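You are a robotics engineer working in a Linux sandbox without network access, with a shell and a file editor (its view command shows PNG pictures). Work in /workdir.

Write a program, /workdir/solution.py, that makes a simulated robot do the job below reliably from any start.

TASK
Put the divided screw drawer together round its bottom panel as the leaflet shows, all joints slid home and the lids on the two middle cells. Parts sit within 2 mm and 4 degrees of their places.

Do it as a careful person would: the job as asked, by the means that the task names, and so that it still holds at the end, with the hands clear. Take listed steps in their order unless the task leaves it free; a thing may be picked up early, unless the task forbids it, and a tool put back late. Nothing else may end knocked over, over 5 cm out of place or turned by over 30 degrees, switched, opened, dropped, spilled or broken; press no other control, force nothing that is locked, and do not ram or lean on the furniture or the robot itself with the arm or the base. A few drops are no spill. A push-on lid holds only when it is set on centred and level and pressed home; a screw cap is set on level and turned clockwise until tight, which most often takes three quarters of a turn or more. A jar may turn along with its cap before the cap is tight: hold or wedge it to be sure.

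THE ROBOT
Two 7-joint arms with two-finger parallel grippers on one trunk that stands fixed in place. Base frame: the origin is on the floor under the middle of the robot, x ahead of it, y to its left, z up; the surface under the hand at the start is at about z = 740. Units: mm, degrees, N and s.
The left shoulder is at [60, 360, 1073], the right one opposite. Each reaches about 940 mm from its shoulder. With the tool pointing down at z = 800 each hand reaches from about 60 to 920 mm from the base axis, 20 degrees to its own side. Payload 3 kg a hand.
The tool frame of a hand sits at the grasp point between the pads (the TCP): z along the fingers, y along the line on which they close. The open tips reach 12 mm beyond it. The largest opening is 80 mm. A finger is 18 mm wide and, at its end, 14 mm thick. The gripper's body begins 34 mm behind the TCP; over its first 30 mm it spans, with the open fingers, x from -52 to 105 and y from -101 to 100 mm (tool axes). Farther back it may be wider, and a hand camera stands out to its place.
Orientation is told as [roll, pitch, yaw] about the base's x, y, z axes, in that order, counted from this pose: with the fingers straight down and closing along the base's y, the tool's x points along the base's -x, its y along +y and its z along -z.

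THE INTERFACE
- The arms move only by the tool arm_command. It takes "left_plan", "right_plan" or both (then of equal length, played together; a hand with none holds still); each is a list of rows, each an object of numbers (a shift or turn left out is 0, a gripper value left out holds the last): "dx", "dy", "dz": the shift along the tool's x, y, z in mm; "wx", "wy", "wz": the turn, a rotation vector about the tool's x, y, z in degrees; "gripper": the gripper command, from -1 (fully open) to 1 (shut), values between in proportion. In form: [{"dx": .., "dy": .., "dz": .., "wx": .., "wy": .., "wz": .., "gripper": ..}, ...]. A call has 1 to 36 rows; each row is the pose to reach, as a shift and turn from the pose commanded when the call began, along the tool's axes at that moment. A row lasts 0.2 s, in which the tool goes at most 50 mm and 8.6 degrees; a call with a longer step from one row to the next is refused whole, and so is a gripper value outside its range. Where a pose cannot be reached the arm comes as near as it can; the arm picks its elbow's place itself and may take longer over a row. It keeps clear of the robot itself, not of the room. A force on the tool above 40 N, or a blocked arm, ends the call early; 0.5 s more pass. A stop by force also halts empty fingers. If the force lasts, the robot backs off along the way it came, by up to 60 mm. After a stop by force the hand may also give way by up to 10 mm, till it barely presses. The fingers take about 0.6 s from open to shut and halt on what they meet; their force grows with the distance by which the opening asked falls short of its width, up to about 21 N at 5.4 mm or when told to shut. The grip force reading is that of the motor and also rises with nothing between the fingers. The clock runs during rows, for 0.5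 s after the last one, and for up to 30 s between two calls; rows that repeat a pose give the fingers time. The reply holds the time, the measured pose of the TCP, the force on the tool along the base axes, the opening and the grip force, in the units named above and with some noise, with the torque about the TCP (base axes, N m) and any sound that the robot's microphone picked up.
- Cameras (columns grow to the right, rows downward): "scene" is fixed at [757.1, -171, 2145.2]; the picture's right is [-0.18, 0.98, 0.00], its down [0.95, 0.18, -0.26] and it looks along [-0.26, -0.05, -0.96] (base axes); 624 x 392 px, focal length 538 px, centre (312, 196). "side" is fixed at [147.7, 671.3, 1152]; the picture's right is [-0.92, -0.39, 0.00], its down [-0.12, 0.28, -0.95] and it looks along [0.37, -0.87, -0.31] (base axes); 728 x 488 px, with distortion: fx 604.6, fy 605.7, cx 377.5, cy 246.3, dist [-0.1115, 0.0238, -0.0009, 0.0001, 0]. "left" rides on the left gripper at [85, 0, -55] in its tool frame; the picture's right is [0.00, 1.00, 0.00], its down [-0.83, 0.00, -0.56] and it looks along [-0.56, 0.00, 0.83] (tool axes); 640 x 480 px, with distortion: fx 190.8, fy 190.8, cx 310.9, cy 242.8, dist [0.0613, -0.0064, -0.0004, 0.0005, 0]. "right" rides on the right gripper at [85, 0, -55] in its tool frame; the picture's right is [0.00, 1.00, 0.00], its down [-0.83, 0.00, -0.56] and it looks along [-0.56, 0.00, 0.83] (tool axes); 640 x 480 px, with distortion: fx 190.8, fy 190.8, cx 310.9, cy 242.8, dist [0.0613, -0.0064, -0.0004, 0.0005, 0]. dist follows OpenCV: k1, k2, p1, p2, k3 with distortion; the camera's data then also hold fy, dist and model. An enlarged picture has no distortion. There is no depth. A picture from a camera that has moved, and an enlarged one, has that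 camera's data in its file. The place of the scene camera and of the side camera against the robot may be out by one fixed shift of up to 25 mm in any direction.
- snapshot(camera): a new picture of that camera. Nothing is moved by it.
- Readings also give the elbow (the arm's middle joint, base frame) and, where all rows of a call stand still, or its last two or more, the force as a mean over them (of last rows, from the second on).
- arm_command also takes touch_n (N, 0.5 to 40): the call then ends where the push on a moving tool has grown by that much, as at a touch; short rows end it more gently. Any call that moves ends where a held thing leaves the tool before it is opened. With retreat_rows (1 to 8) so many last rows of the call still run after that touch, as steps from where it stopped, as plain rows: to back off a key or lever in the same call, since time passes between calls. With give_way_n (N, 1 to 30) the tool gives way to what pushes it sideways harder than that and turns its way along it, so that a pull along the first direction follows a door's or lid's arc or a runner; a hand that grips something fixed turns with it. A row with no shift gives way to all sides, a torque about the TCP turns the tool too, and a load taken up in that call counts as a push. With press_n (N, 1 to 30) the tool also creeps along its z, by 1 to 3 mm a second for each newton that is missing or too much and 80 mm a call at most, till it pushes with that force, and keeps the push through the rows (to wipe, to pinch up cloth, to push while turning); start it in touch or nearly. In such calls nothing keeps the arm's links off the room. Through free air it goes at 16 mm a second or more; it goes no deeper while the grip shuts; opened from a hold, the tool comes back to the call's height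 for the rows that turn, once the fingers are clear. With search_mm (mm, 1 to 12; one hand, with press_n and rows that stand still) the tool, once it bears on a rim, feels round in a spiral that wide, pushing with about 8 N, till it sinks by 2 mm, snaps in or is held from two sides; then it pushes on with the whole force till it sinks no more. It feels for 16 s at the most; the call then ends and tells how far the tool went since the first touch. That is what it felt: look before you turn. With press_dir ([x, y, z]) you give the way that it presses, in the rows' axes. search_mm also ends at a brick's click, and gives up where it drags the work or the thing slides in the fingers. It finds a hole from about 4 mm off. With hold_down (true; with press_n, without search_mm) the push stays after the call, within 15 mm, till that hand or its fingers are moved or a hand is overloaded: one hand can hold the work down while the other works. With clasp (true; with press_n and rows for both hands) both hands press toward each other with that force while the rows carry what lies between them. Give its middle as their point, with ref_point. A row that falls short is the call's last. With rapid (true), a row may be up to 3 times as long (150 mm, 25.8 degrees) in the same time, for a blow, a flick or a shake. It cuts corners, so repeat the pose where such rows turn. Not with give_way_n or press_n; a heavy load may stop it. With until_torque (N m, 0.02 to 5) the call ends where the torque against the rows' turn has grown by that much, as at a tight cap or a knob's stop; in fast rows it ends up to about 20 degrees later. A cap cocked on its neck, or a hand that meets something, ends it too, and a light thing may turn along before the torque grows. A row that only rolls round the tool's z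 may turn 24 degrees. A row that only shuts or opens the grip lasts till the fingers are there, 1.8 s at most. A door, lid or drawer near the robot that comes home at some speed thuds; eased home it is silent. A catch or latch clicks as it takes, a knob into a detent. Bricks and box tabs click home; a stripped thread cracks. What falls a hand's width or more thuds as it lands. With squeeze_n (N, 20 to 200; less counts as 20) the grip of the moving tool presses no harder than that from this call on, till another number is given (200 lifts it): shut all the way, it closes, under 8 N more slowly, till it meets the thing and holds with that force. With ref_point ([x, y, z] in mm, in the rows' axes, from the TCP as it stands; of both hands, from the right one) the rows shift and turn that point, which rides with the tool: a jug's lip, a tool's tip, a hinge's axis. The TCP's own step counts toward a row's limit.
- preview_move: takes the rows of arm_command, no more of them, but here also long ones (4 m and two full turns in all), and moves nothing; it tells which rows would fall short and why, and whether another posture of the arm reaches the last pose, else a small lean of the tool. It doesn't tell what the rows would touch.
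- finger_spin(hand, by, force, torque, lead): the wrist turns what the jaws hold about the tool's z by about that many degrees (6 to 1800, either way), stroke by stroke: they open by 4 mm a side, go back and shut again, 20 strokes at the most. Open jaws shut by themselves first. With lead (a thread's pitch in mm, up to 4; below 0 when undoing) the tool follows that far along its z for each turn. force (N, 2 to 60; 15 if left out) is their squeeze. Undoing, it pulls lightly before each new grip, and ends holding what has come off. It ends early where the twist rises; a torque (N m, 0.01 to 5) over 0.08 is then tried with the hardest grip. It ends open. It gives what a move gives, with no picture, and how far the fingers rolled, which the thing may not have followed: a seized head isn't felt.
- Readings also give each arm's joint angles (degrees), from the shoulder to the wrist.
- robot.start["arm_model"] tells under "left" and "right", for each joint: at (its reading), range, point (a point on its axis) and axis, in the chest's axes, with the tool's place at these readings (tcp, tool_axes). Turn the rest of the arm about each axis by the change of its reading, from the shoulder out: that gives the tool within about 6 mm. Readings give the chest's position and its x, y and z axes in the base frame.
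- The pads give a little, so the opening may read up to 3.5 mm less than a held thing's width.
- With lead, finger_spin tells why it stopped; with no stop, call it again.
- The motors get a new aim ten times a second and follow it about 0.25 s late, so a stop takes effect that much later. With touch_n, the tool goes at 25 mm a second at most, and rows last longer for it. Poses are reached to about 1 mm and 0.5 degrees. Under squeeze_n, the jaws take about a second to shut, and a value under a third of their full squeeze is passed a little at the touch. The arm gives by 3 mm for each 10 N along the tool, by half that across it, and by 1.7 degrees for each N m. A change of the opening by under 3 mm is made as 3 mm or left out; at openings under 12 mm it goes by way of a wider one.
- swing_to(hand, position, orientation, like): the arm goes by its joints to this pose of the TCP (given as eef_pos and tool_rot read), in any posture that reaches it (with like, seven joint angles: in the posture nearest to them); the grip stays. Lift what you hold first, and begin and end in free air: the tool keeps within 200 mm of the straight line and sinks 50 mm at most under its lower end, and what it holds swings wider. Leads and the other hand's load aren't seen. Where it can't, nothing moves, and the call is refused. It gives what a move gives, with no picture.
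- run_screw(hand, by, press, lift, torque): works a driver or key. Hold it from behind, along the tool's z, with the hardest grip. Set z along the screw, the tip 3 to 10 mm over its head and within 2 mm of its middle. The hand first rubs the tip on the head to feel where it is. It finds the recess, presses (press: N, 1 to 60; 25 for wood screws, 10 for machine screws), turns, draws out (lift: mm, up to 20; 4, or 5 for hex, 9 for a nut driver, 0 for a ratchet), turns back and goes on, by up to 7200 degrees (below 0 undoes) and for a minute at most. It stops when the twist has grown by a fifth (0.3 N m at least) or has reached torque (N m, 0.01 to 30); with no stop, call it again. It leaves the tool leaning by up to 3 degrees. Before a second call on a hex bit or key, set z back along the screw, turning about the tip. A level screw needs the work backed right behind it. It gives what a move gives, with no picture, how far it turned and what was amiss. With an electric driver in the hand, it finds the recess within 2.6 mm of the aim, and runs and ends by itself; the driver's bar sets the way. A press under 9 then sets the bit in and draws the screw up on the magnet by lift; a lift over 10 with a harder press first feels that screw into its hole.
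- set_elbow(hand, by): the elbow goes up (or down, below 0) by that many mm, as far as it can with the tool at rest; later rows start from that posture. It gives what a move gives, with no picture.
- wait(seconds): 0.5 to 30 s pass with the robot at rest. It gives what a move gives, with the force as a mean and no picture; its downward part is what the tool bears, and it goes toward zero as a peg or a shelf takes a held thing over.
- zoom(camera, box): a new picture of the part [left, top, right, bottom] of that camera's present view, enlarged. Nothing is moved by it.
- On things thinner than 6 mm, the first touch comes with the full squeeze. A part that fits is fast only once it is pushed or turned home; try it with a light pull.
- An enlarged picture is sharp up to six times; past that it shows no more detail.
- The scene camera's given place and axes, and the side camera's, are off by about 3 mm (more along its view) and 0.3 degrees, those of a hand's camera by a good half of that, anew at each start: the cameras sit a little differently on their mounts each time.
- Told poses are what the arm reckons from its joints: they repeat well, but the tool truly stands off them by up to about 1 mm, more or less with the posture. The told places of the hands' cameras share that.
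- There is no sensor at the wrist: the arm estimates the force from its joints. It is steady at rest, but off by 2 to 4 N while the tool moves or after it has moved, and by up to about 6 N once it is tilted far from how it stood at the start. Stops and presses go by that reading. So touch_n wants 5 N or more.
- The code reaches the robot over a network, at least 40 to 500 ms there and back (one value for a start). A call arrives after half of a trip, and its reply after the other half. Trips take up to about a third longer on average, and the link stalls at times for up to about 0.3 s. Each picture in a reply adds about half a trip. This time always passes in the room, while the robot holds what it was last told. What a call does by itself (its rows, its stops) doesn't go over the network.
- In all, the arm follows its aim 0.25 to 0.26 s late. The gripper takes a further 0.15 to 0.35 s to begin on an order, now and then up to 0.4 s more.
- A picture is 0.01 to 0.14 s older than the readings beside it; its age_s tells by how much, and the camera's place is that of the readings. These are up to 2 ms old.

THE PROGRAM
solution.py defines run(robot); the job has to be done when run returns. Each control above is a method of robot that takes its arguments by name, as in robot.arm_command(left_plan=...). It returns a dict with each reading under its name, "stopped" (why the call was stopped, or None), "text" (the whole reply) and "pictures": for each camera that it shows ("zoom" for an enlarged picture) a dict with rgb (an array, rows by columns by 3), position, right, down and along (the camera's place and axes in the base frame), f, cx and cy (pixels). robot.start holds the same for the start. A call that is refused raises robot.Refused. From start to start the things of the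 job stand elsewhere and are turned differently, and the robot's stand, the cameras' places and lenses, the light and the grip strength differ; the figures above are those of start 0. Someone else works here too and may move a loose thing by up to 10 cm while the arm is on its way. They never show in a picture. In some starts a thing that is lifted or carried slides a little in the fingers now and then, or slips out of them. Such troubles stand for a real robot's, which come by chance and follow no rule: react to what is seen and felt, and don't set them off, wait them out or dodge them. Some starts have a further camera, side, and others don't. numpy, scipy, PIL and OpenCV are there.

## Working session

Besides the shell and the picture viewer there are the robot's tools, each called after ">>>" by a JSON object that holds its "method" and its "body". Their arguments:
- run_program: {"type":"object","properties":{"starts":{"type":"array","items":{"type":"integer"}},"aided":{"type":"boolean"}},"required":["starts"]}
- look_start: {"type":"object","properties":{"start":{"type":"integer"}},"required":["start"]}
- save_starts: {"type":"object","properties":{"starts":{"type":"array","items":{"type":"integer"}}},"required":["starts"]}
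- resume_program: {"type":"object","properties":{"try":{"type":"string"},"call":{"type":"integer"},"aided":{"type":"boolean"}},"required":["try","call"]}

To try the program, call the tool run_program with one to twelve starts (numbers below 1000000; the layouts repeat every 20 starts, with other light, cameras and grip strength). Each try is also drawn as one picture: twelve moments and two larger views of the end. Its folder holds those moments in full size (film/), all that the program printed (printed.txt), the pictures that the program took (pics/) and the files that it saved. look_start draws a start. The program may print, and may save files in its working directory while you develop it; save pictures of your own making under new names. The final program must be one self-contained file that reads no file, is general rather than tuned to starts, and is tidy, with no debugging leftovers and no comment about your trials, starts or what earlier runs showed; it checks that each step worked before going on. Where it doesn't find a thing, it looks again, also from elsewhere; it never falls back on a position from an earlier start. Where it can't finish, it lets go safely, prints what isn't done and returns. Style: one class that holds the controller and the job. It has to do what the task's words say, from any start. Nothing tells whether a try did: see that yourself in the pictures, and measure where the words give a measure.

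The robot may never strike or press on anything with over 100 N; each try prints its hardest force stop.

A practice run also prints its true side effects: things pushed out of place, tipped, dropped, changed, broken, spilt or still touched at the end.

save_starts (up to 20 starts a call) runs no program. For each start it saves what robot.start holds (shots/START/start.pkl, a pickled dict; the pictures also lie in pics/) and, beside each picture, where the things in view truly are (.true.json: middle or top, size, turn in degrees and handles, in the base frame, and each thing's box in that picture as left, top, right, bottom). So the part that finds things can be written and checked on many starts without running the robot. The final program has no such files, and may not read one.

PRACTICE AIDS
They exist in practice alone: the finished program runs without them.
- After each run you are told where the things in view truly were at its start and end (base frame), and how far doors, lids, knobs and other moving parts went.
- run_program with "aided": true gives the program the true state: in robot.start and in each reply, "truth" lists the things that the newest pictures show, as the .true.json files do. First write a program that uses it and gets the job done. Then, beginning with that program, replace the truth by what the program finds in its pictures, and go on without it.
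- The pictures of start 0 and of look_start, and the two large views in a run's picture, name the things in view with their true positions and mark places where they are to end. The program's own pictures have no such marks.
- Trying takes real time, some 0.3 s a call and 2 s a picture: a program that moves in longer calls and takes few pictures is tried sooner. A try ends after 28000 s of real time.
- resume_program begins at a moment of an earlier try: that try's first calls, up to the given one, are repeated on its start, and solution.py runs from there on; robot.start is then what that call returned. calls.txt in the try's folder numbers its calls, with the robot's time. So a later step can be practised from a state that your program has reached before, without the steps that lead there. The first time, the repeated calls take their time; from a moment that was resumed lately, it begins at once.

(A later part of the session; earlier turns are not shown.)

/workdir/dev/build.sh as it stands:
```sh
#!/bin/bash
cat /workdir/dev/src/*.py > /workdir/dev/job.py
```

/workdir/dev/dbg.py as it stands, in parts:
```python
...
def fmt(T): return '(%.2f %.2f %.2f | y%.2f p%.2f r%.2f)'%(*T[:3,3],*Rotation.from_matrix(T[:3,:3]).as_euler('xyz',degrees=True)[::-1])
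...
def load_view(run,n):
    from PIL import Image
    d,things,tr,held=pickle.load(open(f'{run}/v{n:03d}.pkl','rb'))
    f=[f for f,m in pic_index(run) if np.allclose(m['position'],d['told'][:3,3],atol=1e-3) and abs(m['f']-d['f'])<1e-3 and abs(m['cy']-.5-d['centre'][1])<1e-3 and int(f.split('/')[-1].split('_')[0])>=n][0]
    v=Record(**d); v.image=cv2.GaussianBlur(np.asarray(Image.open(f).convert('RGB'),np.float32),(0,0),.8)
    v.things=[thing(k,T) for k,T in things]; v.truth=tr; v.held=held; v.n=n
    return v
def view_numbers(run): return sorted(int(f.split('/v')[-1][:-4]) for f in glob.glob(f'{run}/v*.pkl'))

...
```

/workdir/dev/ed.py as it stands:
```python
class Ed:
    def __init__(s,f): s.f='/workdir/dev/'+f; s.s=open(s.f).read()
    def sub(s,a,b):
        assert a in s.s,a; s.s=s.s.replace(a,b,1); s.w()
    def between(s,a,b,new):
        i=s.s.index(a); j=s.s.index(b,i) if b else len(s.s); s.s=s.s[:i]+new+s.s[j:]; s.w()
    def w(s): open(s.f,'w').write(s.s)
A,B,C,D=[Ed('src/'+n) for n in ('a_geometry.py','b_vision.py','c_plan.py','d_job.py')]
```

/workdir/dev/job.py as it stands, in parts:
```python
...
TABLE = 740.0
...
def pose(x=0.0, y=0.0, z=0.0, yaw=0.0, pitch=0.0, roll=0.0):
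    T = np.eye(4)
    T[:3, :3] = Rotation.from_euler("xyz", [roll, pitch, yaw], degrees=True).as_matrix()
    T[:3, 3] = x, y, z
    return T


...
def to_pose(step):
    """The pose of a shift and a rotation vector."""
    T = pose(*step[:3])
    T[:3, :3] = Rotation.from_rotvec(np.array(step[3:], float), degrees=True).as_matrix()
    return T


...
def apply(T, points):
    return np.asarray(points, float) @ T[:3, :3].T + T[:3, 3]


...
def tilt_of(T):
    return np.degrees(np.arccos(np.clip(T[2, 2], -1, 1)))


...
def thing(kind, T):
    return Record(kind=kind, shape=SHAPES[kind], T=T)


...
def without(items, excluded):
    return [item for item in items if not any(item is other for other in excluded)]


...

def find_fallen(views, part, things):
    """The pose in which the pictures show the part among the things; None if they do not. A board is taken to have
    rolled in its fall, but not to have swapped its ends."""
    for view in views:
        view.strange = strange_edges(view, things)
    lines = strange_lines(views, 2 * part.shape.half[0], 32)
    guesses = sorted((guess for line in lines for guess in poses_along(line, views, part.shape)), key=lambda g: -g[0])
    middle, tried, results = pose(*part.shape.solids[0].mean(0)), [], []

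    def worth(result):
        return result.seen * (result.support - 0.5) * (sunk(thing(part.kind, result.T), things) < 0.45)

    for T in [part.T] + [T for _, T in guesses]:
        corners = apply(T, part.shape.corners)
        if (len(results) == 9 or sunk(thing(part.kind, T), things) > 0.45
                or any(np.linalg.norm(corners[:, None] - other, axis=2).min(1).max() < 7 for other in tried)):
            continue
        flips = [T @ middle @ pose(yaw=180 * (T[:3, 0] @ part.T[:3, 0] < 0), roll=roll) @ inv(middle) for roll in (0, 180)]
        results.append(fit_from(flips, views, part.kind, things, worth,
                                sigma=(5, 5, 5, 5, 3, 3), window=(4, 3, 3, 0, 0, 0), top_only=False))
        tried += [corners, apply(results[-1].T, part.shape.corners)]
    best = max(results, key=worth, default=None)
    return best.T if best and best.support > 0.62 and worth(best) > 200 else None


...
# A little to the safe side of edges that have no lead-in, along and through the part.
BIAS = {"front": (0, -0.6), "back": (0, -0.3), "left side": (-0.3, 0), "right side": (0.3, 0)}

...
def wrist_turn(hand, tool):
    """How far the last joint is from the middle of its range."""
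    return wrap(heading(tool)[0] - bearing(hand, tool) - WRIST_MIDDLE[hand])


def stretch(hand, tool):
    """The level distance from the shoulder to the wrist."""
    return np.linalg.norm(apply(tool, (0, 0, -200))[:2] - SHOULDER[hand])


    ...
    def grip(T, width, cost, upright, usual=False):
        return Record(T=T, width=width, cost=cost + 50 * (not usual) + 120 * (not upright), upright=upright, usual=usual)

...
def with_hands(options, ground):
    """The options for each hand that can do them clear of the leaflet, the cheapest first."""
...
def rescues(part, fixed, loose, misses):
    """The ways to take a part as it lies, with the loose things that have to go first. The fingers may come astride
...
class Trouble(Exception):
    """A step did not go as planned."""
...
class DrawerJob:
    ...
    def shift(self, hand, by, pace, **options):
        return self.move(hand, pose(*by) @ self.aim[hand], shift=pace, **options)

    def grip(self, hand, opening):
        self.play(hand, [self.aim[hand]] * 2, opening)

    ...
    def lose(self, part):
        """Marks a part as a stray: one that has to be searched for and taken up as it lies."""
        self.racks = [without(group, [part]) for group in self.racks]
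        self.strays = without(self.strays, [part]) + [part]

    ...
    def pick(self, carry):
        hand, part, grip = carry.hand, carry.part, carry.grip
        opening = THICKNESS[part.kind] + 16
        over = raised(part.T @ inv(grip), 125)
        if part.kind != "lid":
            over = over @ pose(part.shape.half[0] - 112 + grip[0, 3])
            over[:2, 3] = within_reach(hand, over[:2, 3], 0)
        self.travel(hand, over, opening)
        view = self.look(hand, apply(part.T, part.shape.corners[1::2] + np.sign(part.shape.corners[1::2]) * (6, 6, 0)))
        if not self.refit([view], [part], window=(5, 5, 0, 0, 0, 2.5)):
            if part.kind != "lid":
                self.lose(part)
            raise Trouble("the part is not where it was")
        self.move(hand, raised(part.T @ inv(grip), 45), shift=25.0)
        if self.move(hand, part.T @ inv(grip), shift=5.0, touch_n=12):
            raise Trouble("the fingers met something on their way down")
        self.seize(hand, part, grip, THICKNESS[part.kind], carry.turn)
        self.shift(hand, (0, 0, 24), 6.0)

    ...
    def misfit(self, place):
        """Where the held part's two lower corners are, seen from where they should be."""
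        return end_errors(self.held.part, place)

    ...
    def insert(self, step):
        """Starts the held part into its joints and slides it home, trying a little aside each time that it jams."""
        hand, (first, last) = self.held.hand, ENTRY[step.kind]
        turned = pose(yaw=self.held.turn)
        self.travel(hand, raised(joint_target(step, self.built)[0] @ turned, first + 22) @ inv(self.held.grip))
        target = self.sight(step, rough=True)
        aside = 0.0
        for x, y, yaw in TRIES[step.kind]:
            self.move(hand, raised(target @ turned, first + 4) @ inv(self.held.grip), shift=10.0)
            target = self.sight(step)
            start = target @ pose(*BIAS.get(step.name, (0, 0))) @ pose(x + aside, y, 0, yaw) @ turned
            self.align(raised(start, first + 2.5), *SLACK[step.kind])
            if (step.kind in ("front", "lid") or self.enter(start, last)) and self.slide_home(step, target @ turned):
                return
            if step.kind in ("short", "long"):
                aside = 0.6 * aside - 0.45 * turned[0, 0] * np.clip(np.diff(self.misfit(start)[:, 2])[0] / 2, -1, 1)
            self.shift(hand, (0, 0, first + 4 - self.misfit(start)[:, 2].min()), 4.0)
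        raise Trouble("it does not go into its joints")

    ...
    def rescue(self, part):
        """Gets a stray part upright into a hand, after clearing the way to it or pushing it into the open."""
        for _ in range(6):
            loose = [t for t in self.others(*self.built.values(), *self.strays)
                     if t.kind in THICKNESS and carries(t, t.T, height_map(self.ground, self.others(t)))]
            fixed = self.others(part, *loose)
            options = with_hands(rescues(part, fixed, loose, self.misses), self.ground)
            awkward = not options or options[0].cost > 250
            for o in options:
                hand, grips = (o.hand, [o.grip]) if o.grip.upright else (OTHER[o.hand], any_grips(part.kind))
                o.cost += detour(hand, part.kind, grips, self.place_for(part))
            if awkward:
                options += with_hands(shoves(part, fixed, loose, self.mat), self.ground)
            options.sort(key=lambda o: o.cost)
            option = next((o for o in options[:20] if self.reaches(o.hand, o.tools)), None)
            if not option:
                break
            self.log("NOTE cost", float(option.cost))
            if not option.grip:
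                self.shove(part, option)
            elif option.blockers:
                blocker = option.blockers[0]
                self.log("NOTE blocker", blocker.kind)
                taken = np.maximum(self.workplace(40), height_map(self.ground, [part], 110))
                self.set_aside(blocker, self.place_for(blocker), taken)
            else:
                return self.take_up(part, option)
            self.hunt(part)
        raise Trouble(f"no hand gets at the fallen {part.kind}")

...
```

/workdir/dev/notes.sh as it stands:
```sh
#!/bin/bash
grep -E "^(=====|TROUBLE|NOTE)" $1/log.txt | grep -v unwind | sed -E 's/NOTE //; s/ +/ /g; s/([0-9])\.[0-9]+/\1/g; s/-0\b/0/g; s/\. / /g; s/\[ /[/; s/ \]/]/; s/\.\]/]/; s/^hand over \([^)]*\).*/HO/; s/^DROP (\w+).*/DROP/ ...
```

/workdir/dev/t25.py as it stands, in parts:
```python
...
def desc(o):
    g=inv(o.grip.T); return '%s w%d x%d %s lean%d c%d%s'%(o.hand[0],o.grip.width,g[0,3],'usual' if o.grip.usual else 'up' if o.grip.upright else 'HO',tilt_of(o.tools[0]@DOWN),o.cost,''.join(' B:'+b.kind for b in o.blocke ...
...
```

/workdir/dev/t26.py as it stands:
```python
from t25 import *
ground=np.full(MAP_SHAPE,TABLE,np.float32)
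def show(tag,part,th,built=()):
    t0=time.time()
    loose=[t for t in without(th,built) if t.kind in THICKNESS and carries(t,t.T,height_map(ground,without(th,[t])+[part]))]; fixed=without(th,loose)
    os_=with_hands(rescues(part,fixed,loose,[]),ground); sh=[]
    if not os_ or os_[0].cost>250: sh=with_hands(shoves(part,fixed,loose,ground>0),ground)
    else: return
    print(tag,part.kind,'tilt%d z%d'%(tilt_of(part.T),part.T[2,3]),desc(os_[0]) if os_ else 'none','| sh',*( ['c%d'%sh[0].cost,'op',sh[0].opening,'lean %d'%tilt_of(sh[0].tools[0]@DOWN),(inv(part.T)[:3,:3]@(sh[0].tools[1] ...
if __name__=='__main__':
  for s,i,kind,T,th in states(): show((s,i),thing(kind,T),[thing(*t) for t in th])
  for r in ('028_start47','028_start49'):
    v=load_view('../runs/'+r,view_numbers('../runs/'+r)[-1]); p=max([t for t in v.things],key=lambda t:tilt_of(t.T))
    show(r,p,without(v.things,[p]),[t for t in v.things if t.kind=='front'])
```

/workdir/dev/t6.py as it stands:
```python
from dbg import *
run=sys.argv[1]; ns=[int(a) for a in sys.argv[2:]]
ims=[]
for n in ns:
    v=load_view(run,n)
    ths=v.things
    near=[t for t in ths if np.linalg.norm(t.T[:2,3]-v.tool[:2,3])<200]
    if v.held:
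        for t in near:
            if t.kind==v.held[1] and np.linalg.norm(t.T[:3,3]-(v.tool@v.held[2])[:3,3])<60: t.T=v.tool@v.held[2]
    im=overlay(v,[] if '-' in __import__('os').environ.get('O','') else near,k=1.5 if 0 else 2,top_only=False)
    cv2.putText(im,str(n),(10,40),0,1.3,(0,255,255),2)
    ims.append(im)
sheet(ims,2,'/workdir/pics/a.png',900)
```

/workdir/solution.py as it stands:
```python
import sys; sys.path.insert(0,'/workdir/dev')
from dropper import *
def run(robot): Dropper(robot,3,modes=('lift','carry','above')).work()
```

```bash
cd /workdir/dev; export OMP_NUM_THREADS=1 MALLOC_MMAP_THRESHOLD_=1000000000 MALLOC_TRIM_THRESHOLD_=1000000000; python t6.py ../runs/037_start75 504 508 521 527; cat > t30.py <<'E'
from t26 import *
run='../runs/037_start75'
v=load_view(run,view_numbers(run)[-1])
for t in v.things: print(t.kind,fmt(t.T))
p=[t for t in v.things if t.kind=='side' and tilt_of(t.T)>30][0]
th=without(v.things,[p])
os_=rescues(p,th,[],[]); print(len(os_), len(with_hands(os_,ground)))
os_=rescues(p,[],[],[]); print(len(os_), len(with_hands(os_,ground)))
for o in with_hands(os_,ground)[:5]: print(desc(o))
for o in os_[:30]: print(o.grip.width,fmt(inv(o.grip.T)),[ (h,int(wrist_turn(h,o.tools[0])),int(stretch(h,o.tools[0]))) for h in SHOULDER])
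E
python t30.py
```

```text
panel (543.10 -265.80 743.00 | y-91.93 p0.00 r0.00)
stand4 (587.83 -574.00 752.00 | y-118.56 p0.00 r-0.00)
long (511.41 -532.40 771.00 | y-118.56 p0.00 r-0.00)
long (562.36 -560.13 771.00 | y-118.56 p0.00 r-0.00)
front (420.28 -261.36 750.34 | y-96.75 p0.07 r92.94)
back (664.24 -615.59 784.00 | y61.44 p-0.00 r0.00)
stand5 (506.19 65.52 752.00 | y-108.43 p0.00 r0.00)
short (396.14 102.19 771.00 | y-108.43 p0.00 r0.00)
short (451.17 83.85 771.00 | y-108.43 p0.00 r0.00)
short (506.19 65.52 771.00 | y-108.43 p0.00 r0.00)
side (561.22 47.18 784.00 | y71.57 p-0.00 r-0.00)
side (389.95 -64.41 744.65 | y168.43 p-0.06 r86.60)
lid (395.52 -532.00 752.50 | y76.61 p-0.00 r0.00)
lid (349.02 -157.39 752.50 | y35.38 p-0.00 r0.00)
0 0
0 0
```

View /workdir/pics/a.png

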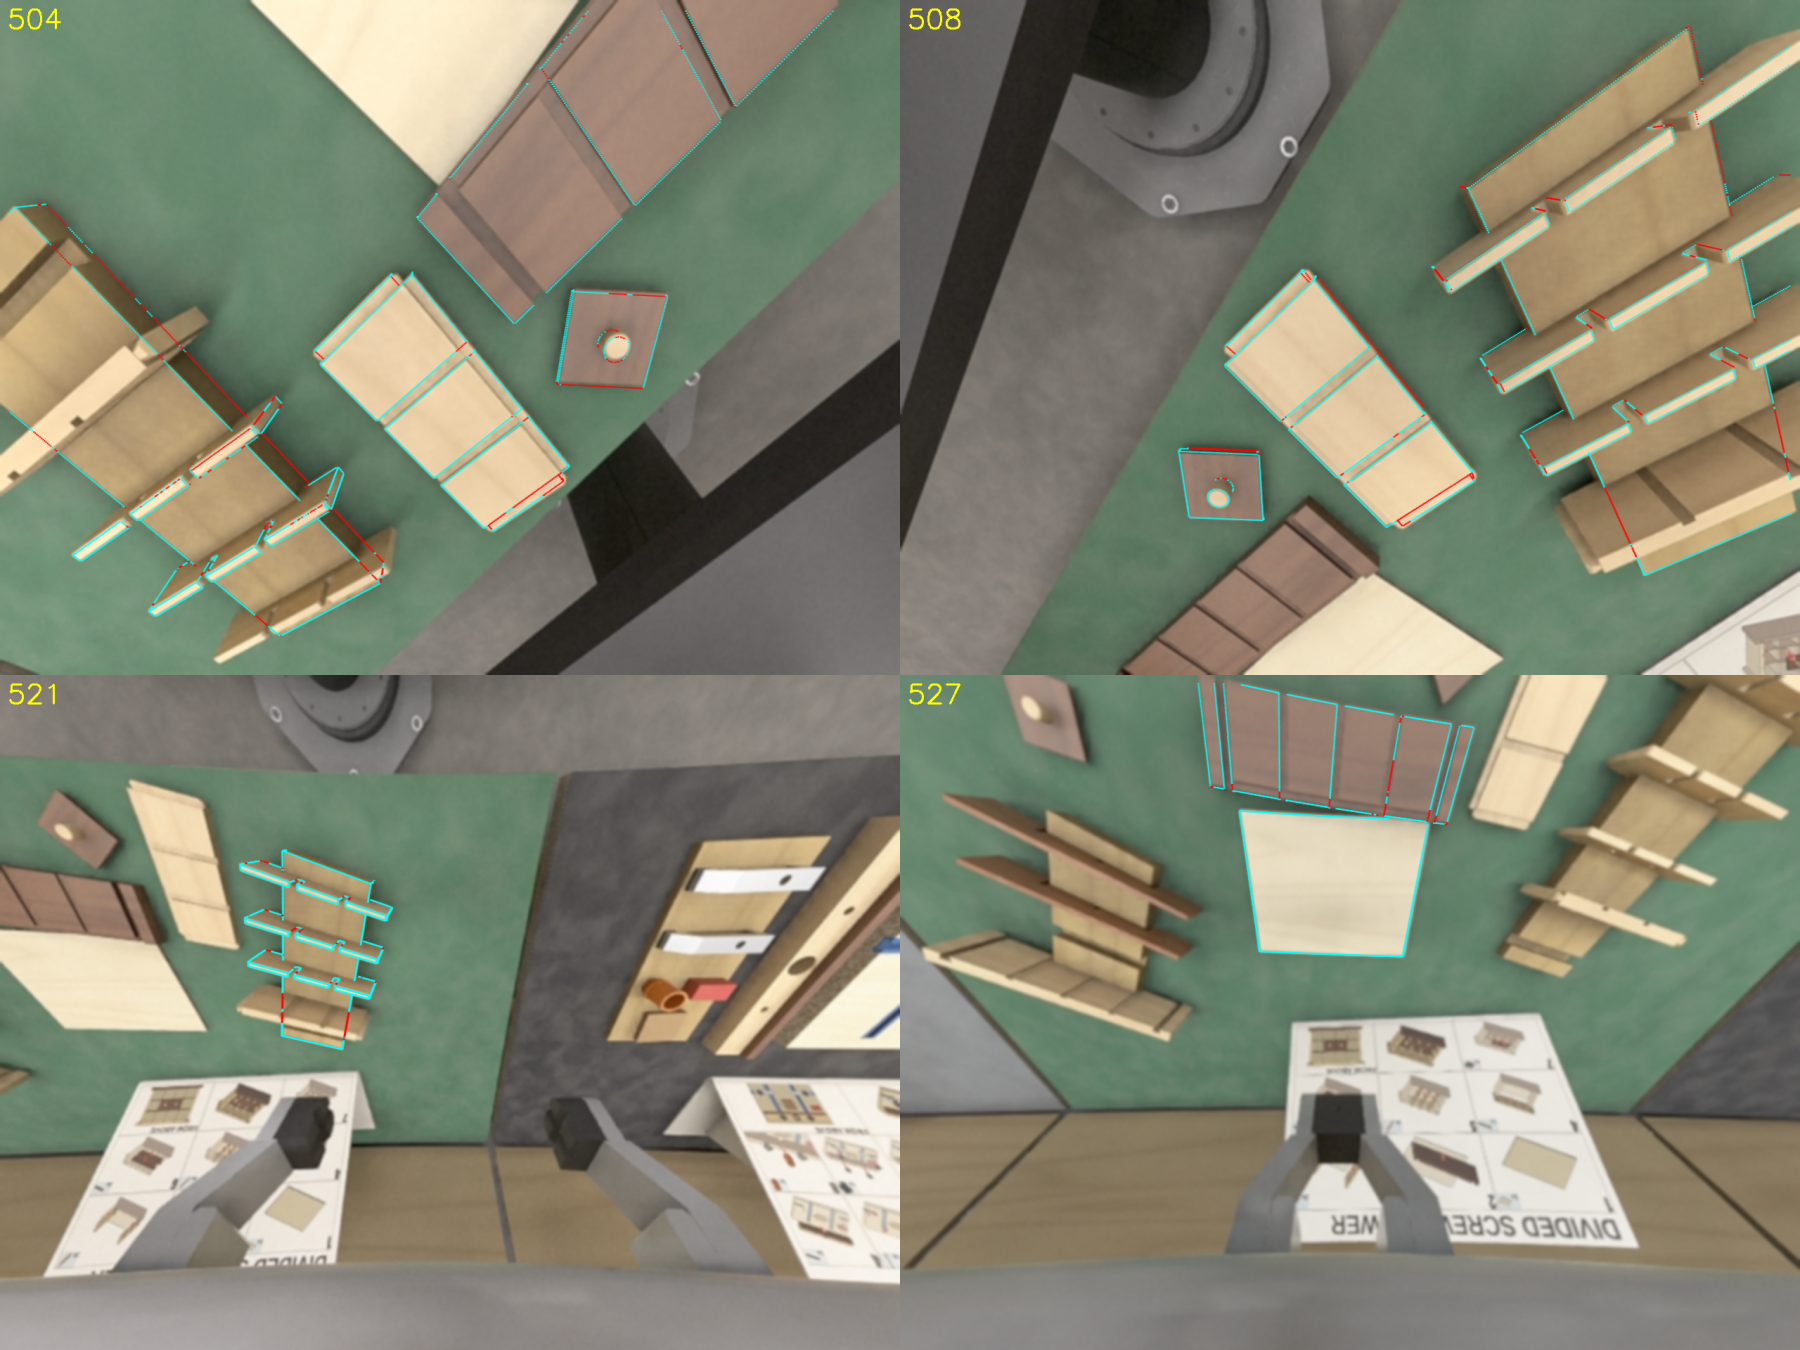

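```bash
cd /workdir/dev; export OMP_NUM_THREADS=1 MALLOC_MMAP_THRESHOLD_=1000000000 MALLOC_TRIM_THRESHOLD_=1000000000; cat > e.py <<'E'
from ed import *
B.sub('''def find_fallen(views''','''def rested(part):
    """The part's pose, eased till none of its corners lies in the table."""
    T, corners = part.T, list(product(*part.shape.solids[0].T))
    for _ in range(30):
        low = min(apply(T, corners), key=lambda corner: corner[2])
        lever = np.cross(low - T[:3, 3], (0, 0, 1)) / 25
        lift = max(TABLE - low[2], 0) / (1 + lever @ lever)
        T = T @ to_pose(lift * np.r_[T[2, :3], np.degrees(lever / 25) @ T[:3, :3]])
    return T


def find_fallen(views''')
B.sub("return best.T if best and","return rested(thing(part.kind, best.T)) if best and")
D.sub('''        raise Trouble(f"no hand gets at the fallen {part.kind}")''','''        self.lose(part)
        raise Trouble(f"no hand gets at the fallen {part.kind}")''')
E
python e.py; ./build.sh; sed -i 's/^th=without/p.T=rested(p); print(fmt(p.T))\nth=without/' t30.py; python t30.py | tail -42 | head -12; cd ..; dev/notes.sh runs/037_start76 1500
```

```text
long (511.41 -532.40 771.00 | y-118.56 p0.00 r-0.00)
long (562.36 -560.13 771.00 | y-118.56 p0.00 r-0.00)
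front (420.28 -261.36 750.34 | y-96.75 p0.07 r92.94)
back (664.24 -615.59 784.00 | y61.44 p-0.00 r0.00)
stand5 (506.19 65.52 752.00 | y-108.43 p0.00 r0.00)
short (396.14 102.19 771.00 | y-108.43 p0.00 r0.00)
short (451.17 83.85 771.00 | y-108.43 p0.00 r0.00)
short (506.19 65.52 771.00 | y-108.43 p0.00 r0.00)
side (561.22 47.18 784.00 | y71.57 p-0.00 r-0.00)
side (389.95 -64.41 744.65 | y168.43 p-0.06 r86.60)
lid (395.52 -532.00 752.50 | y76.61 p-0.00 r0.00)
lid (349.02 -157.39 752.50 | y35.38 p-0.00 r0.00)
 plan {'left side': 'carry', 'short divider 1': 'above', 'back': 'lift'};
left side: DROP; hunt (603 69 786 | y82 p-14 r-52);  tilt 53;
left side: cost 290; shove l 624 160 806 > 613 81 806  14; hunt (610 0 759 | y88 p-10 r-89);  tilt 90; cost 385; blocker side; hunt (609 2 759 | y89 p-10 r-90);  tilt 90; hunt (560 328 746 | y-2 p0 r-89);  tilt 90; TROUBLE not found: panel; hunt (609 2 759 | y89 p-10 r-89);  tilt 90; hunt (559 328 746 | y-2 p0 r-90);  tilt 90; hunt (477 -160 755 | y-131 p0 r-89);  tilt 90;
front: cost 182; take l w72 (64 -6 0 ) 10 80; HO; cost 162; take l w72 (64 -6 0 ) 0 80; HO; hunt (477 -162 753 | y-131 p0 r-90);  tilt 90; hunt (539 315 746 | y-17 p0 r-89);  tilt 90;
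front: cost 188; take r w72 (-64 -4 0 ) 0 80; HO; cost 159; take l w72 (64 -6 0 ) 0 80; HO;
right side: TROUBLE it does not go into its joints;
right side: hunt (458 -739 745 | y179 p0 r-89);  tilt 90;
right side: cost 164; take r w72 (64 -6 0 ) 0 80; HO;
back: DROP; hunt (506 -493 771 | y83 p0 r-89);  tilt 90;
back: cost 266; take r w72 (-64 0 0 ) 0 80; HO;
short divider 1: DROP; hunt (547 -153 782 | y-49 p25 r87);  tilt 88;
short divider 1: cost 181; take r w46 (-64 9 0 ) 25 62; HO;
```

```bash
cd /workdir/dev; python t30.py | sed -n 15,22p; cd ..; awk '/===== right side/{c++} c==1' runs/037_start76/log.txt | grep -vE "^miss|^   #|^fit" | cut -c1-200 | head -90
```

```text
(389.95 -64.41 746.00 | y168.46 p-0.00 r90.00)
4 8
22 44
l w72 x64 HO lean0 c166 op80
l w72 x64 HO lean0 c166 op80
r w72 x-64 HO lean0 c166 op80
r w72 x-64 HO lean0 c167 op80
l w72 x-64 HO lean0 c168 op80
===== right side
wider sup 0.79 m0.77 n430 step [ 8.58 -0.34  3.58  0.01  6.97  0.18]
in hand [ 3.19 -0.35  0.46  0.    0.33  0.18]
target (443.38 -270.95 776.00 | y-45.07 p0.00 r0.00) strain 0.00
in hand [ 3.23 -0.44  0.65  0.    0.32  0.06]
target (443.47 -270.80 776.00 | y-45.06 p0.00 r0.00) strain 0.00
aligned [-0.28 -0.21 -0.35 -0.28  0.08 -0.57]
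in hand [ 2.94 -0.53  0.57 -0.   -7.31  0.01]
ENTRY [ -7.62  -0.04  10.51  -9.32   0.07 -13.21]
in hand [ 2.97 -0.42  0.64 -0.01 -7.43 -0.06]
target (443.78 -271.16 776.00 | y-45.03 p0.00 r0.00) strain 0.00
aligned [ 0.2  -0.27  0.34  0.2   0.05  0.55]
in hand [  2.48  -0.4    1.2   -0.01 -14.29  -0.09]
ENTRY [ -7.48  -0.3    7.9   -8.98   0.48 -14.32]
in hand [  3.04  -0.48   1.05   0.01 -15.46   0.03]
target (443.83 -271.21 776.00 | y-45.06 p0.00 r0.00) strain 0.00
aligned [-0.21 -0.21 -0.68 -0.21 -0.14 -0.55]
in hand [  2.55  -0.29   2.2    0.   -21.66  -0.01]
ENTRY [ -6.1   -0.14   5.51  -7.26   0.24 -14.04]
in hand [  2.93  -0.34   2.52   0.   -22.57  -0.01]
target (443.87 -271.55 776.00 | y-45.04 p0.00 r0.00) strain 0.00
aligned [-0.23  0.27 -0.26 -0.23 -0.09 -0.16]
in hand [  1.71  -0.24   3.45  -0.03 -27.13  -0.2 ]
ENTRY [ -4.66  -0.19   1.95  -5.3    0.45 -12.61]
in hand [  2.51  -0.43   2.56   0.01 -28.85  -0.02]
target (444.38 -271.93 776.00 | y-44.98 p0.00 r0.00) strain 0.00
aligned [ 0.07 -0.24 -0.35  0.07 -0.09 -0.5 ]
in hand [  2.51  -0.38   2.85   0.05 -29.42   0.13]
ENTRY [-1.43  0.1   3.44 -1.48  0.75 -0.96]
in hand [  2.4   -0.53   2.73  -0.01 -30.06  -0.11]
target (444.80 -271.72 776.00 | y-44.96 p0.00 r0.00) strain 0.00
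aligned [ 0.18 -0.06  0.08  0.18 -0.17  0.19]
in hand [  2.51  -0.24   2.53   0.02 -29.95   0.02]
ENTRY [-0.79  0.45  4.49 -0.8   0.45  2.6 ]
in hand [  2.46  -0.34   2.46   0.02 -30.06   0.  ]
target (444.83 -271.63 776.00 | y-44.95 p0.00 r0.00) strain 0.00
aligned [-0.08  0.07 -1.07 -0.08  0.08 -0.37]
in hand [  2.14  -0.54   2.53  -0.02 -30.08  -0.13]
ENTRY [-0.48  0.28  4.36 -0.49  0.63  2.38]
in hand [  2.55  -0.44   2.53   0.06 -30.16   0.16]
target (444.96 -271.63 776.00 | y-44.89 p0.00 r0.00) strain 0.00
aligned [ 0.02 -0.05 -0.49  0.02 -0.05  0.22]
in hand [  2.36  -0.36   2.62   0.01 -30.01  -0.03]
ENTRY [-0.25 -0.17  4.15 -0.26  0.91  2.96]
TROUBLE it does not go into its joints
in hand [  0.44  -0.86   1.01   0.05 -30.42   0.1 ]
```

```bash
cd /workdir; awk '/===== right side/{c++} c>=2' runs/037_start76/log.txt | grep -vE "^miss|^   #|^fit|^NOTE (hunt|truth|unw)" | cut -c1-200 | head -60; awk '/===== right side/{c++} c==1' runs/037_start76/log.txt | grep -E "view|touch" | cut -c1-170 | head -24
```

```text
===== right side
wider sup 0.78 m0.77 n440 step [ 2.29 -0.47 -5.89  0.    6.43  0.22]
in hand [ 2.9  -0.46  0.45  0.    0.29  0.22]
target (444.27 -271.18 776.00 | y-44.89 p0.00 r0.00) strain 0.00
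in hand [ 2.98 -0.72  0.24  0.    0.32  0.04]
target (444.12 -271.14 776.00 | y-44.91 p0.00 r0.00) strain 0.00
aligned [-0.09 -0.02 -0.65 -0.09 -0.4  -0.3 ]
in hand [ 2.63 -0.23  0.46 -0.   -7.55  0.02]
ENTRY [ -8.2   -0.42  10.71 -10.04  -0.16 -13.97]
in hand [ 2.74 -0.15  0.42  0.   -7.7   0.09]
target (444.31 -271.67 776.00 | y-44.86 p0.00 r0.00) strain 0.00
aligned [ 0.13 -0.09  0.45  0.12 -0.48  0.45]
in hand [  2.47  -0.41   1.26  -0.01 -15.04  -0.03]
ENTRY [ -7.68   0.33   8.04  -9.35   0.01 -15.47]
in hand [  2.84  -0.56   1.18   0.   -16.07   0.06]
target (444.32 -271.66 776.00 | y-44.86 p0.00 r0.00) strain 0.00
aligned [ 0.16  0.06 -0.    0.16  0.19  0.09]
in hand [  1.76  -0.22   2.23  -0.01 -21.84   0.03]
ENTRY [ -7.38   0.32   4.51  -8.46   0.3  -14.4 ]
in hand [  2.5   -0.12   2.19  -0.03 -23.05  -0.08]
target (444.51 -271.85 776.00 | y-44.90 p0.00 r0.00) strain 0.00
aligned [-0.18 -0.23 -0.15 -0.18 -0.2  -0.31]
in hand [  1.17  -0.3    3.46  -0.05 -26.65  -0.19]
ENTRY [ -4.12  -0.07   1.08  -4.6    0.55 -11.52]
in hand [  2.32  -0.51   2.39   0.   -28.35   0.01]
target (444.87 -272.16 776.00 | y-44.84 p0.00 r0.00) strain 0.00
aligned [ 0.02  0.12 -0.43  0.02  0.21  0.01]
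in hand [  2.04  -0.28   2.65  -0.04 -29.44  -0.15]
ENTRY [-0.89 -0.08  3.2  -0.96  0.87 -1.56]
in hand [  2.92  -0.41   2.31   0.02 -30.03   0.05]
target (445.26 -272.44 776.00 | y-44.79 p0.00 r0.00) strain 0.00
aligned [ 0.39  0.11 -0.04  0.39 -0.03  0.16]
in hand [  2.21  -0.33   2.15  -0.01 -30.22  -0.06]
ENTRY [-1.66  0.29  4.9  -1.68  0.43  2.25]
in hand [  2.07  -0.73   2.02  -0.01 -30.04  -0.03]
target (444.91 -272.08 776.00 | y-44.80 p0.00 r0.00) strain 0.00
aligned [ 0.1  -0.11  0.06  0.1  -0.31 -0.06]
in hand [  2.09  -0.25   2.59  -0.   -29.89  -0.02]
ENTRY [-0.12 -0.3   3.93 -0.13  0.05  2.22]
in hand [  2.14  -0.36   2.14   0.05 -29.99   0.16]
target (445.23 -272.10 776.00 | y-44.77 p0.00 r0.00) strain 0.00
aligned [ 0.11 -0.06 -0.71  0.11 -0.28 -0.1 ]
in hand [  1.96  -0.28   2.69  -0.05 -29.88  -0.2 ]
ENTRY [-0.24 -0.46  3.82 -0.27  1.4   1.29]
TROUBLE it does not go into its joints
in hand [ -0.19  -1.21   0.97  -0.01 -30.57  -0.06]
===== right side
TROUBLE the part slipped out of the fingers
===== right side
NOTE cost 164.59
NOTE take right 72.00 (64.00 -6.00 0.00 | y0.00 p0.00 r-90.00)  0.47 80
NOTE depth [ 0.46  0.47 -1.83]
NOTE hand over (-35.00 0.00 26.00 | y180.00 p0.00 r180.00) (507.01 -30.46 980.92 | y-25.00 p15.00 r-135.00) (432.99 30.46 1019.08 | y154.95 p-14.95 r-134.99)
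wider sup 0.81 m0.78 n632 step [ 6.61  0.92  3.98 -0.    6.45 -0.26]
in hand [ 0.23  0.96 -0.22  0.    0.56 -0.27]
target (445.10 -270.35 776.00 | y-44.38 p0.00 r0.00) strain 0.00
in hand [ 0.47  0.53 -0.49 -0.    0.56 -0.22]
target (445.11 -270.48 776.00 | y-44.30 p0.00 r0.00) strain 0.00
aligned [ 0.22  0.06 -0.53  0.22  0.11 -0.12]
in hand [ 0.29  0.65 -0.58 -0.    0.84 -0.2 ]
   #425 view right f380
   #427 arm_c r t981 [448.3, 279.7, 802.7] [-0.1, 0.1, -0.3] F [0.8, -0.1, -0.5] T [0.03, -0.05, -0.1] g 27.7 J [63, 56, -7, 72, 7, 52, 55] {'touch_n': 12}   
   #433 view right f329
   #434 view right f436
   #436 view right f329
   #437 view right f436
   #445 arm_c r t1013 [448.6, -276.5, 862.2] [0.1, -0.9, 135.0] F [2.1, 2.0, 5.2] T [-0.19, 0.57, 0.02] g 11.7 J [29, 0, -17, 156, 1, 24, -124] {'touch_n': 14}   
   #446 view right f329
   #447 view right f436
   #450 view right f329
   #451 view right f436
   #456 arm_c r t1025 [449.2, -276.6, 860.8] [0.2, 6.6, 135.2] F [1.3, -1.4, 5.8] T [0.34, 0.44, 0.04] g 11.7 J [25, 0, -14, 158, -17, 19, -107] {'touch_n': 14}   
   #457 view right f329
   #458 view right f436
   #461 view right f329
   #462 view right f436
   #469 arm_c r t1039 [449.6, -276.5, 860.6] [0.1, 14.9, 135.1] F [0.5, -1.5, 5.6] T [0.26, 0.16, 0.08] g 11.7 J [21, 0, -11, 158, -43, 18, -83] {'touch_n': 14}   
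   #470 view right f329
   #471 view right f436
   #474 view right f329
   #475 view right f436
   #486 arm_c r t1058 [449.1, -277.4, 861.1] [0.0, 22.1, 135.0] F [0.1, -2.6, 5.5] T [0.3, 0.16, 0.18] g 11.7 J [18, 0, -8, 157, -62, 20, -65] {'touch_n': 14}   
   #487 view right f329
   #488 view right f436
```

```bash
cd /workdir/dev; python t6.py ../runs/037_start76 436 437 446 447
```

```text
(no output)
```

View /workdir/pics/a.png

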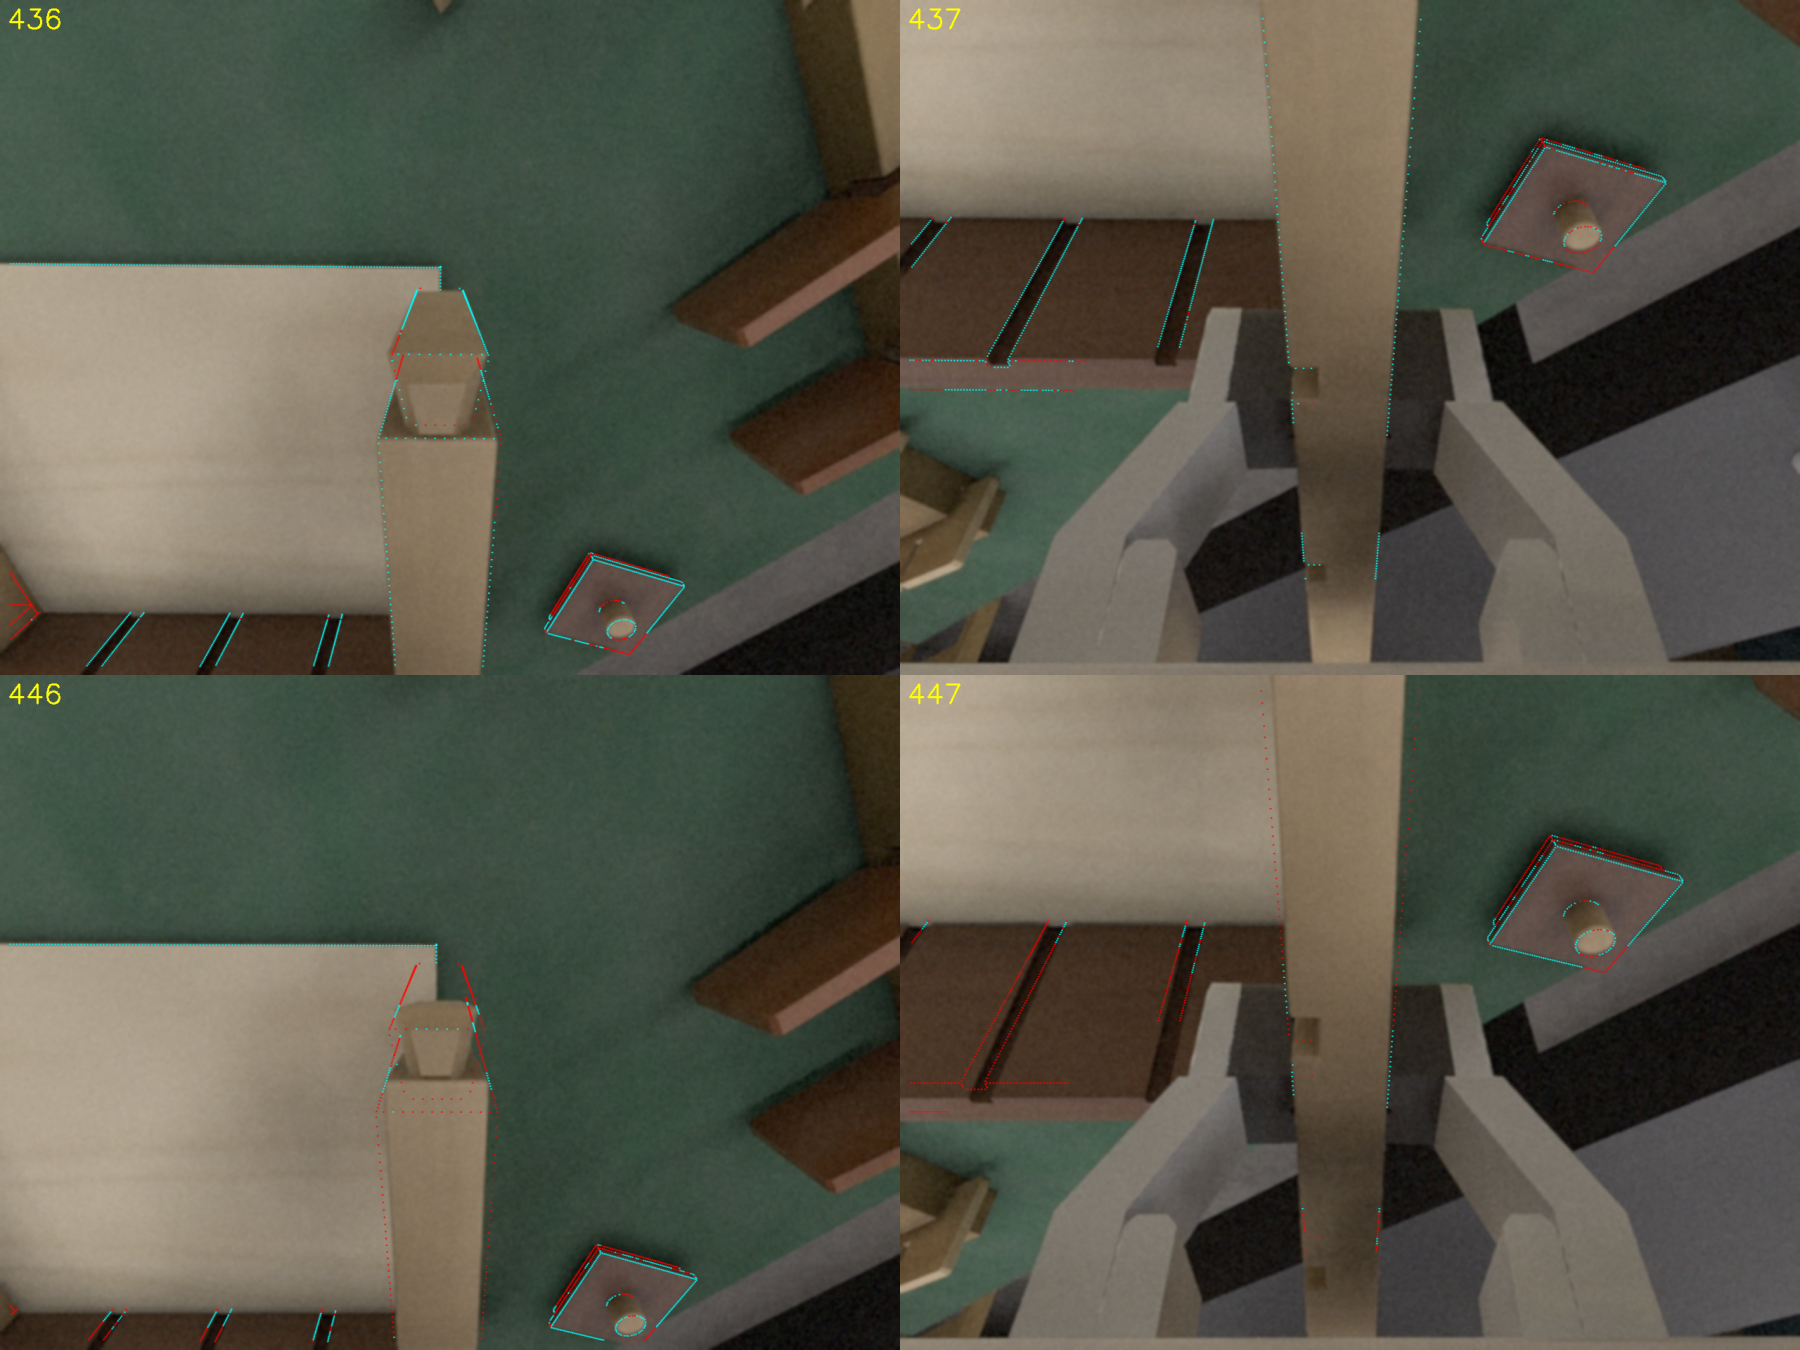

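```bash
cd /workdir; cat > dev/t31.py <<'E'
import glob,re,collections,numpy as np
stat=collections.defaultdict(list)
for f in sorted(glob.glob('/workdir/runs/0[23]*/log.txt')):
    if int(f.split('/')[-2][:3])<22: continue
    name=None; seq=[]
    def flush():
        if name and seq: stat[name].append((f.split('/')[-2],list(seq)))
    for l in open(f):
        if l.startswith('====='): flush(); name=l[6:].strip(); seq=[]
        if l.startswith('ENTRY'):
            v=[float(x) for x in re.findall(r'-?\d+\.?\d*',l)]; seq.append((round(v[2]),round(v[5])))
    flush()
for n,rs in stat.items():
    print(n,len(rs),'first ok',sum(len(s)==1 for _,s in rs))
    for r,s in rs:
        if len(s)>1: print('    ',r,s)
E
python dev/t31.py
```

```text
left side 24 first ok 22
     034_start61 [(-17, 10), (-6, -6)]
     037_start76 [(-14, 9), (-7, -7)]
right side 27 first ok 20
     024_start26 [(11, -12), (9, -9), (-5, -4)]
     027_start50 [(9, -14), (-7, -7)]
     032_start51 [(11, -15), (7, -16), (4, -10), (-7, -7)]
     034_start65 [(9, -9), (7, -10), (-6, -6)]
     034_start66 [(9, -14), (-7, -7)]
     037_start76 [(11, -13), (8, -14), (6, -14), (2, -13), (3, -1), (4, 3), (4, 2), (4, 3)]
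     037_start76 [(11, -14), (8, -15), (5, -14), (1, -12), (3, -2), (5, 2), (4, 2), (4, 1)]
back 22 first ok 19
     034_start62 [(4, -12), (-7, -6)]
     034_start66 [(-2, -12), (-9, -3), (-7, -7)]
     037_start76 [(4, -11), (-7, -7)]
short divider 1 22 first ok 22
short divider 2 27 first ok 22
     024_start26 [(-4, -5), (-4, -4), (-3, -4), (-4, -4), (-5, -4), (-4, -4), (-3, -3), (-4, -4)]
     024_start26 [(-3, -6), (-5, -4), (-7, 1), (-5, -5), (-5, -5), (-7, 0), (-6, 1), (-4, -5)]
     024_start26 [(-3, -3), (-3, -2), (-5, 0), (-4, -4), (-4, -4), (-4, 0), (-4, 0), (-4, -4)]
     024_start26 [(-4, -3), (-5, 0), (-5, 0), (-6, -4), (-4, -5), (-5, 0), (-7, 0), (-7, -3)]
     024_start26 [(-3, -6), (-5, -4), (-6, 0), (-4, -4), (-5, -4), (-5, 0), (-2, -4), (-4, -5)]
short divider 3 21 first ok 21
long divider 1 26 first ok 20
     024_start10 [(-5, -4), (1, -6), (-3, -3)]
     024_start10 [(-7, -3), (-3, -4), (-7, -4), (-6, -5), (-4, -4), (-4, -3), (-4, -4), (-2, -1)]
     024_start20 [(-2, -3), (-6, -6)]
     024_start25 [(-5, -2), (-6, -4)]
     027_start52 [(-2, -10), (-6, -7)]
     037_start68 [(-6, -8), (-5, -8)]
long divider 2 20 first ok 15
     024_start20 [(-5, -2), (-4, -4)]
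     024_start25 [(-7, -2), (-6, -4)]
     027_start52 [(-3, -8), (-6, -6)]
     032_start51 [(-10, -2), (-7, -6)]
     034_start61 [(-10, -1), (-8, -6)]
lid 1 3 first ok 2
     024_start25 [(-6, -4), (-4, -4)]
lid 2 3 first ok 2
     024_start2 [(-2, -5), (0, 1), (-2, -2), (-4, -4)]
```

```bash
cd /workdir/dev; cat > e.py <<'E'
from ed import *
C.sub('''BIAS = {"front": (0, -0.6), "back": (0, -0.3), "left side": (-0.3, 0), "right side": (0.3, 0)}''','''BIAS = {"front": (0, -0.6), "back": (0, -0.55), "left side": (-0.6, 0), "right side": (0.7, 0)}''')
D.sub('''        aside = 0.0
''','''        aside, caution = 0.0, 1.0
''')
D.sub('''            start = target @ pose(*BIAS.get(step.name, (0, 0))) @ pose(x + aside, y, 0, yaw) @ turned
''','''            start = target @ pose(*np.multiply(BIAS.get(step.name, (0, 0)), caution)) @ pose(x + aside, y, 0, yaw) @ turned
''')
D.sub('''            if step.kind in ("short", "long"):
                aside = 0.6 * aside - 0.45 * turned[0, 0] * np.clip(np.diff(self.misfit(start)[:, 2])[0] / 2, -1, 1)
            self.shift(hand, (0, 0, first + 4 - self.misfit(start)[:, 2].min()), 4.0)
''','''            ends = self.misfit(start)[:, 2]
            if step.kind in ("short", "long"):
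                aside = 0.6 * aside - 0.45 * turned[0, 0] * np.clip((ends[1] - ends[0]) / 2, -1, 1)
            elif ends.max() > last + 1.5:
                caution = min(caution + 0.7, 2.4)
            self.shift(hand, (0, 0, first + 4 - ends.min()), 4.0)
''')
E
python e.py; ./build.sh; cd ..; cp dev/devrun.py solution.py; cat solution.py; grep -l . /dev/null; cat dev/seg.sh
```

```text
import sys; sys.path.insert(0,'/workdir/dev')
from harness import *
def run(robot): Dev(robot).work()
#!/bin/bash
# seg.sh RUN from to
awk -v a=$2 -v b=$3 '/^   #[0-9]+ /{n=substr($1,2)+0} n>=a&&n<=b' $1/log.txt | grep -v "^miss" | sed -E 's/ T \[[^]]*\]//; s/J \[[^]]*\]//; s/ +/ /g; s/, / /g; s/arm_c //; s/stopped in row/STOP/; s/touch_n/tn/; s/the force on the tool //' | cut -c1-${4:-150}
```

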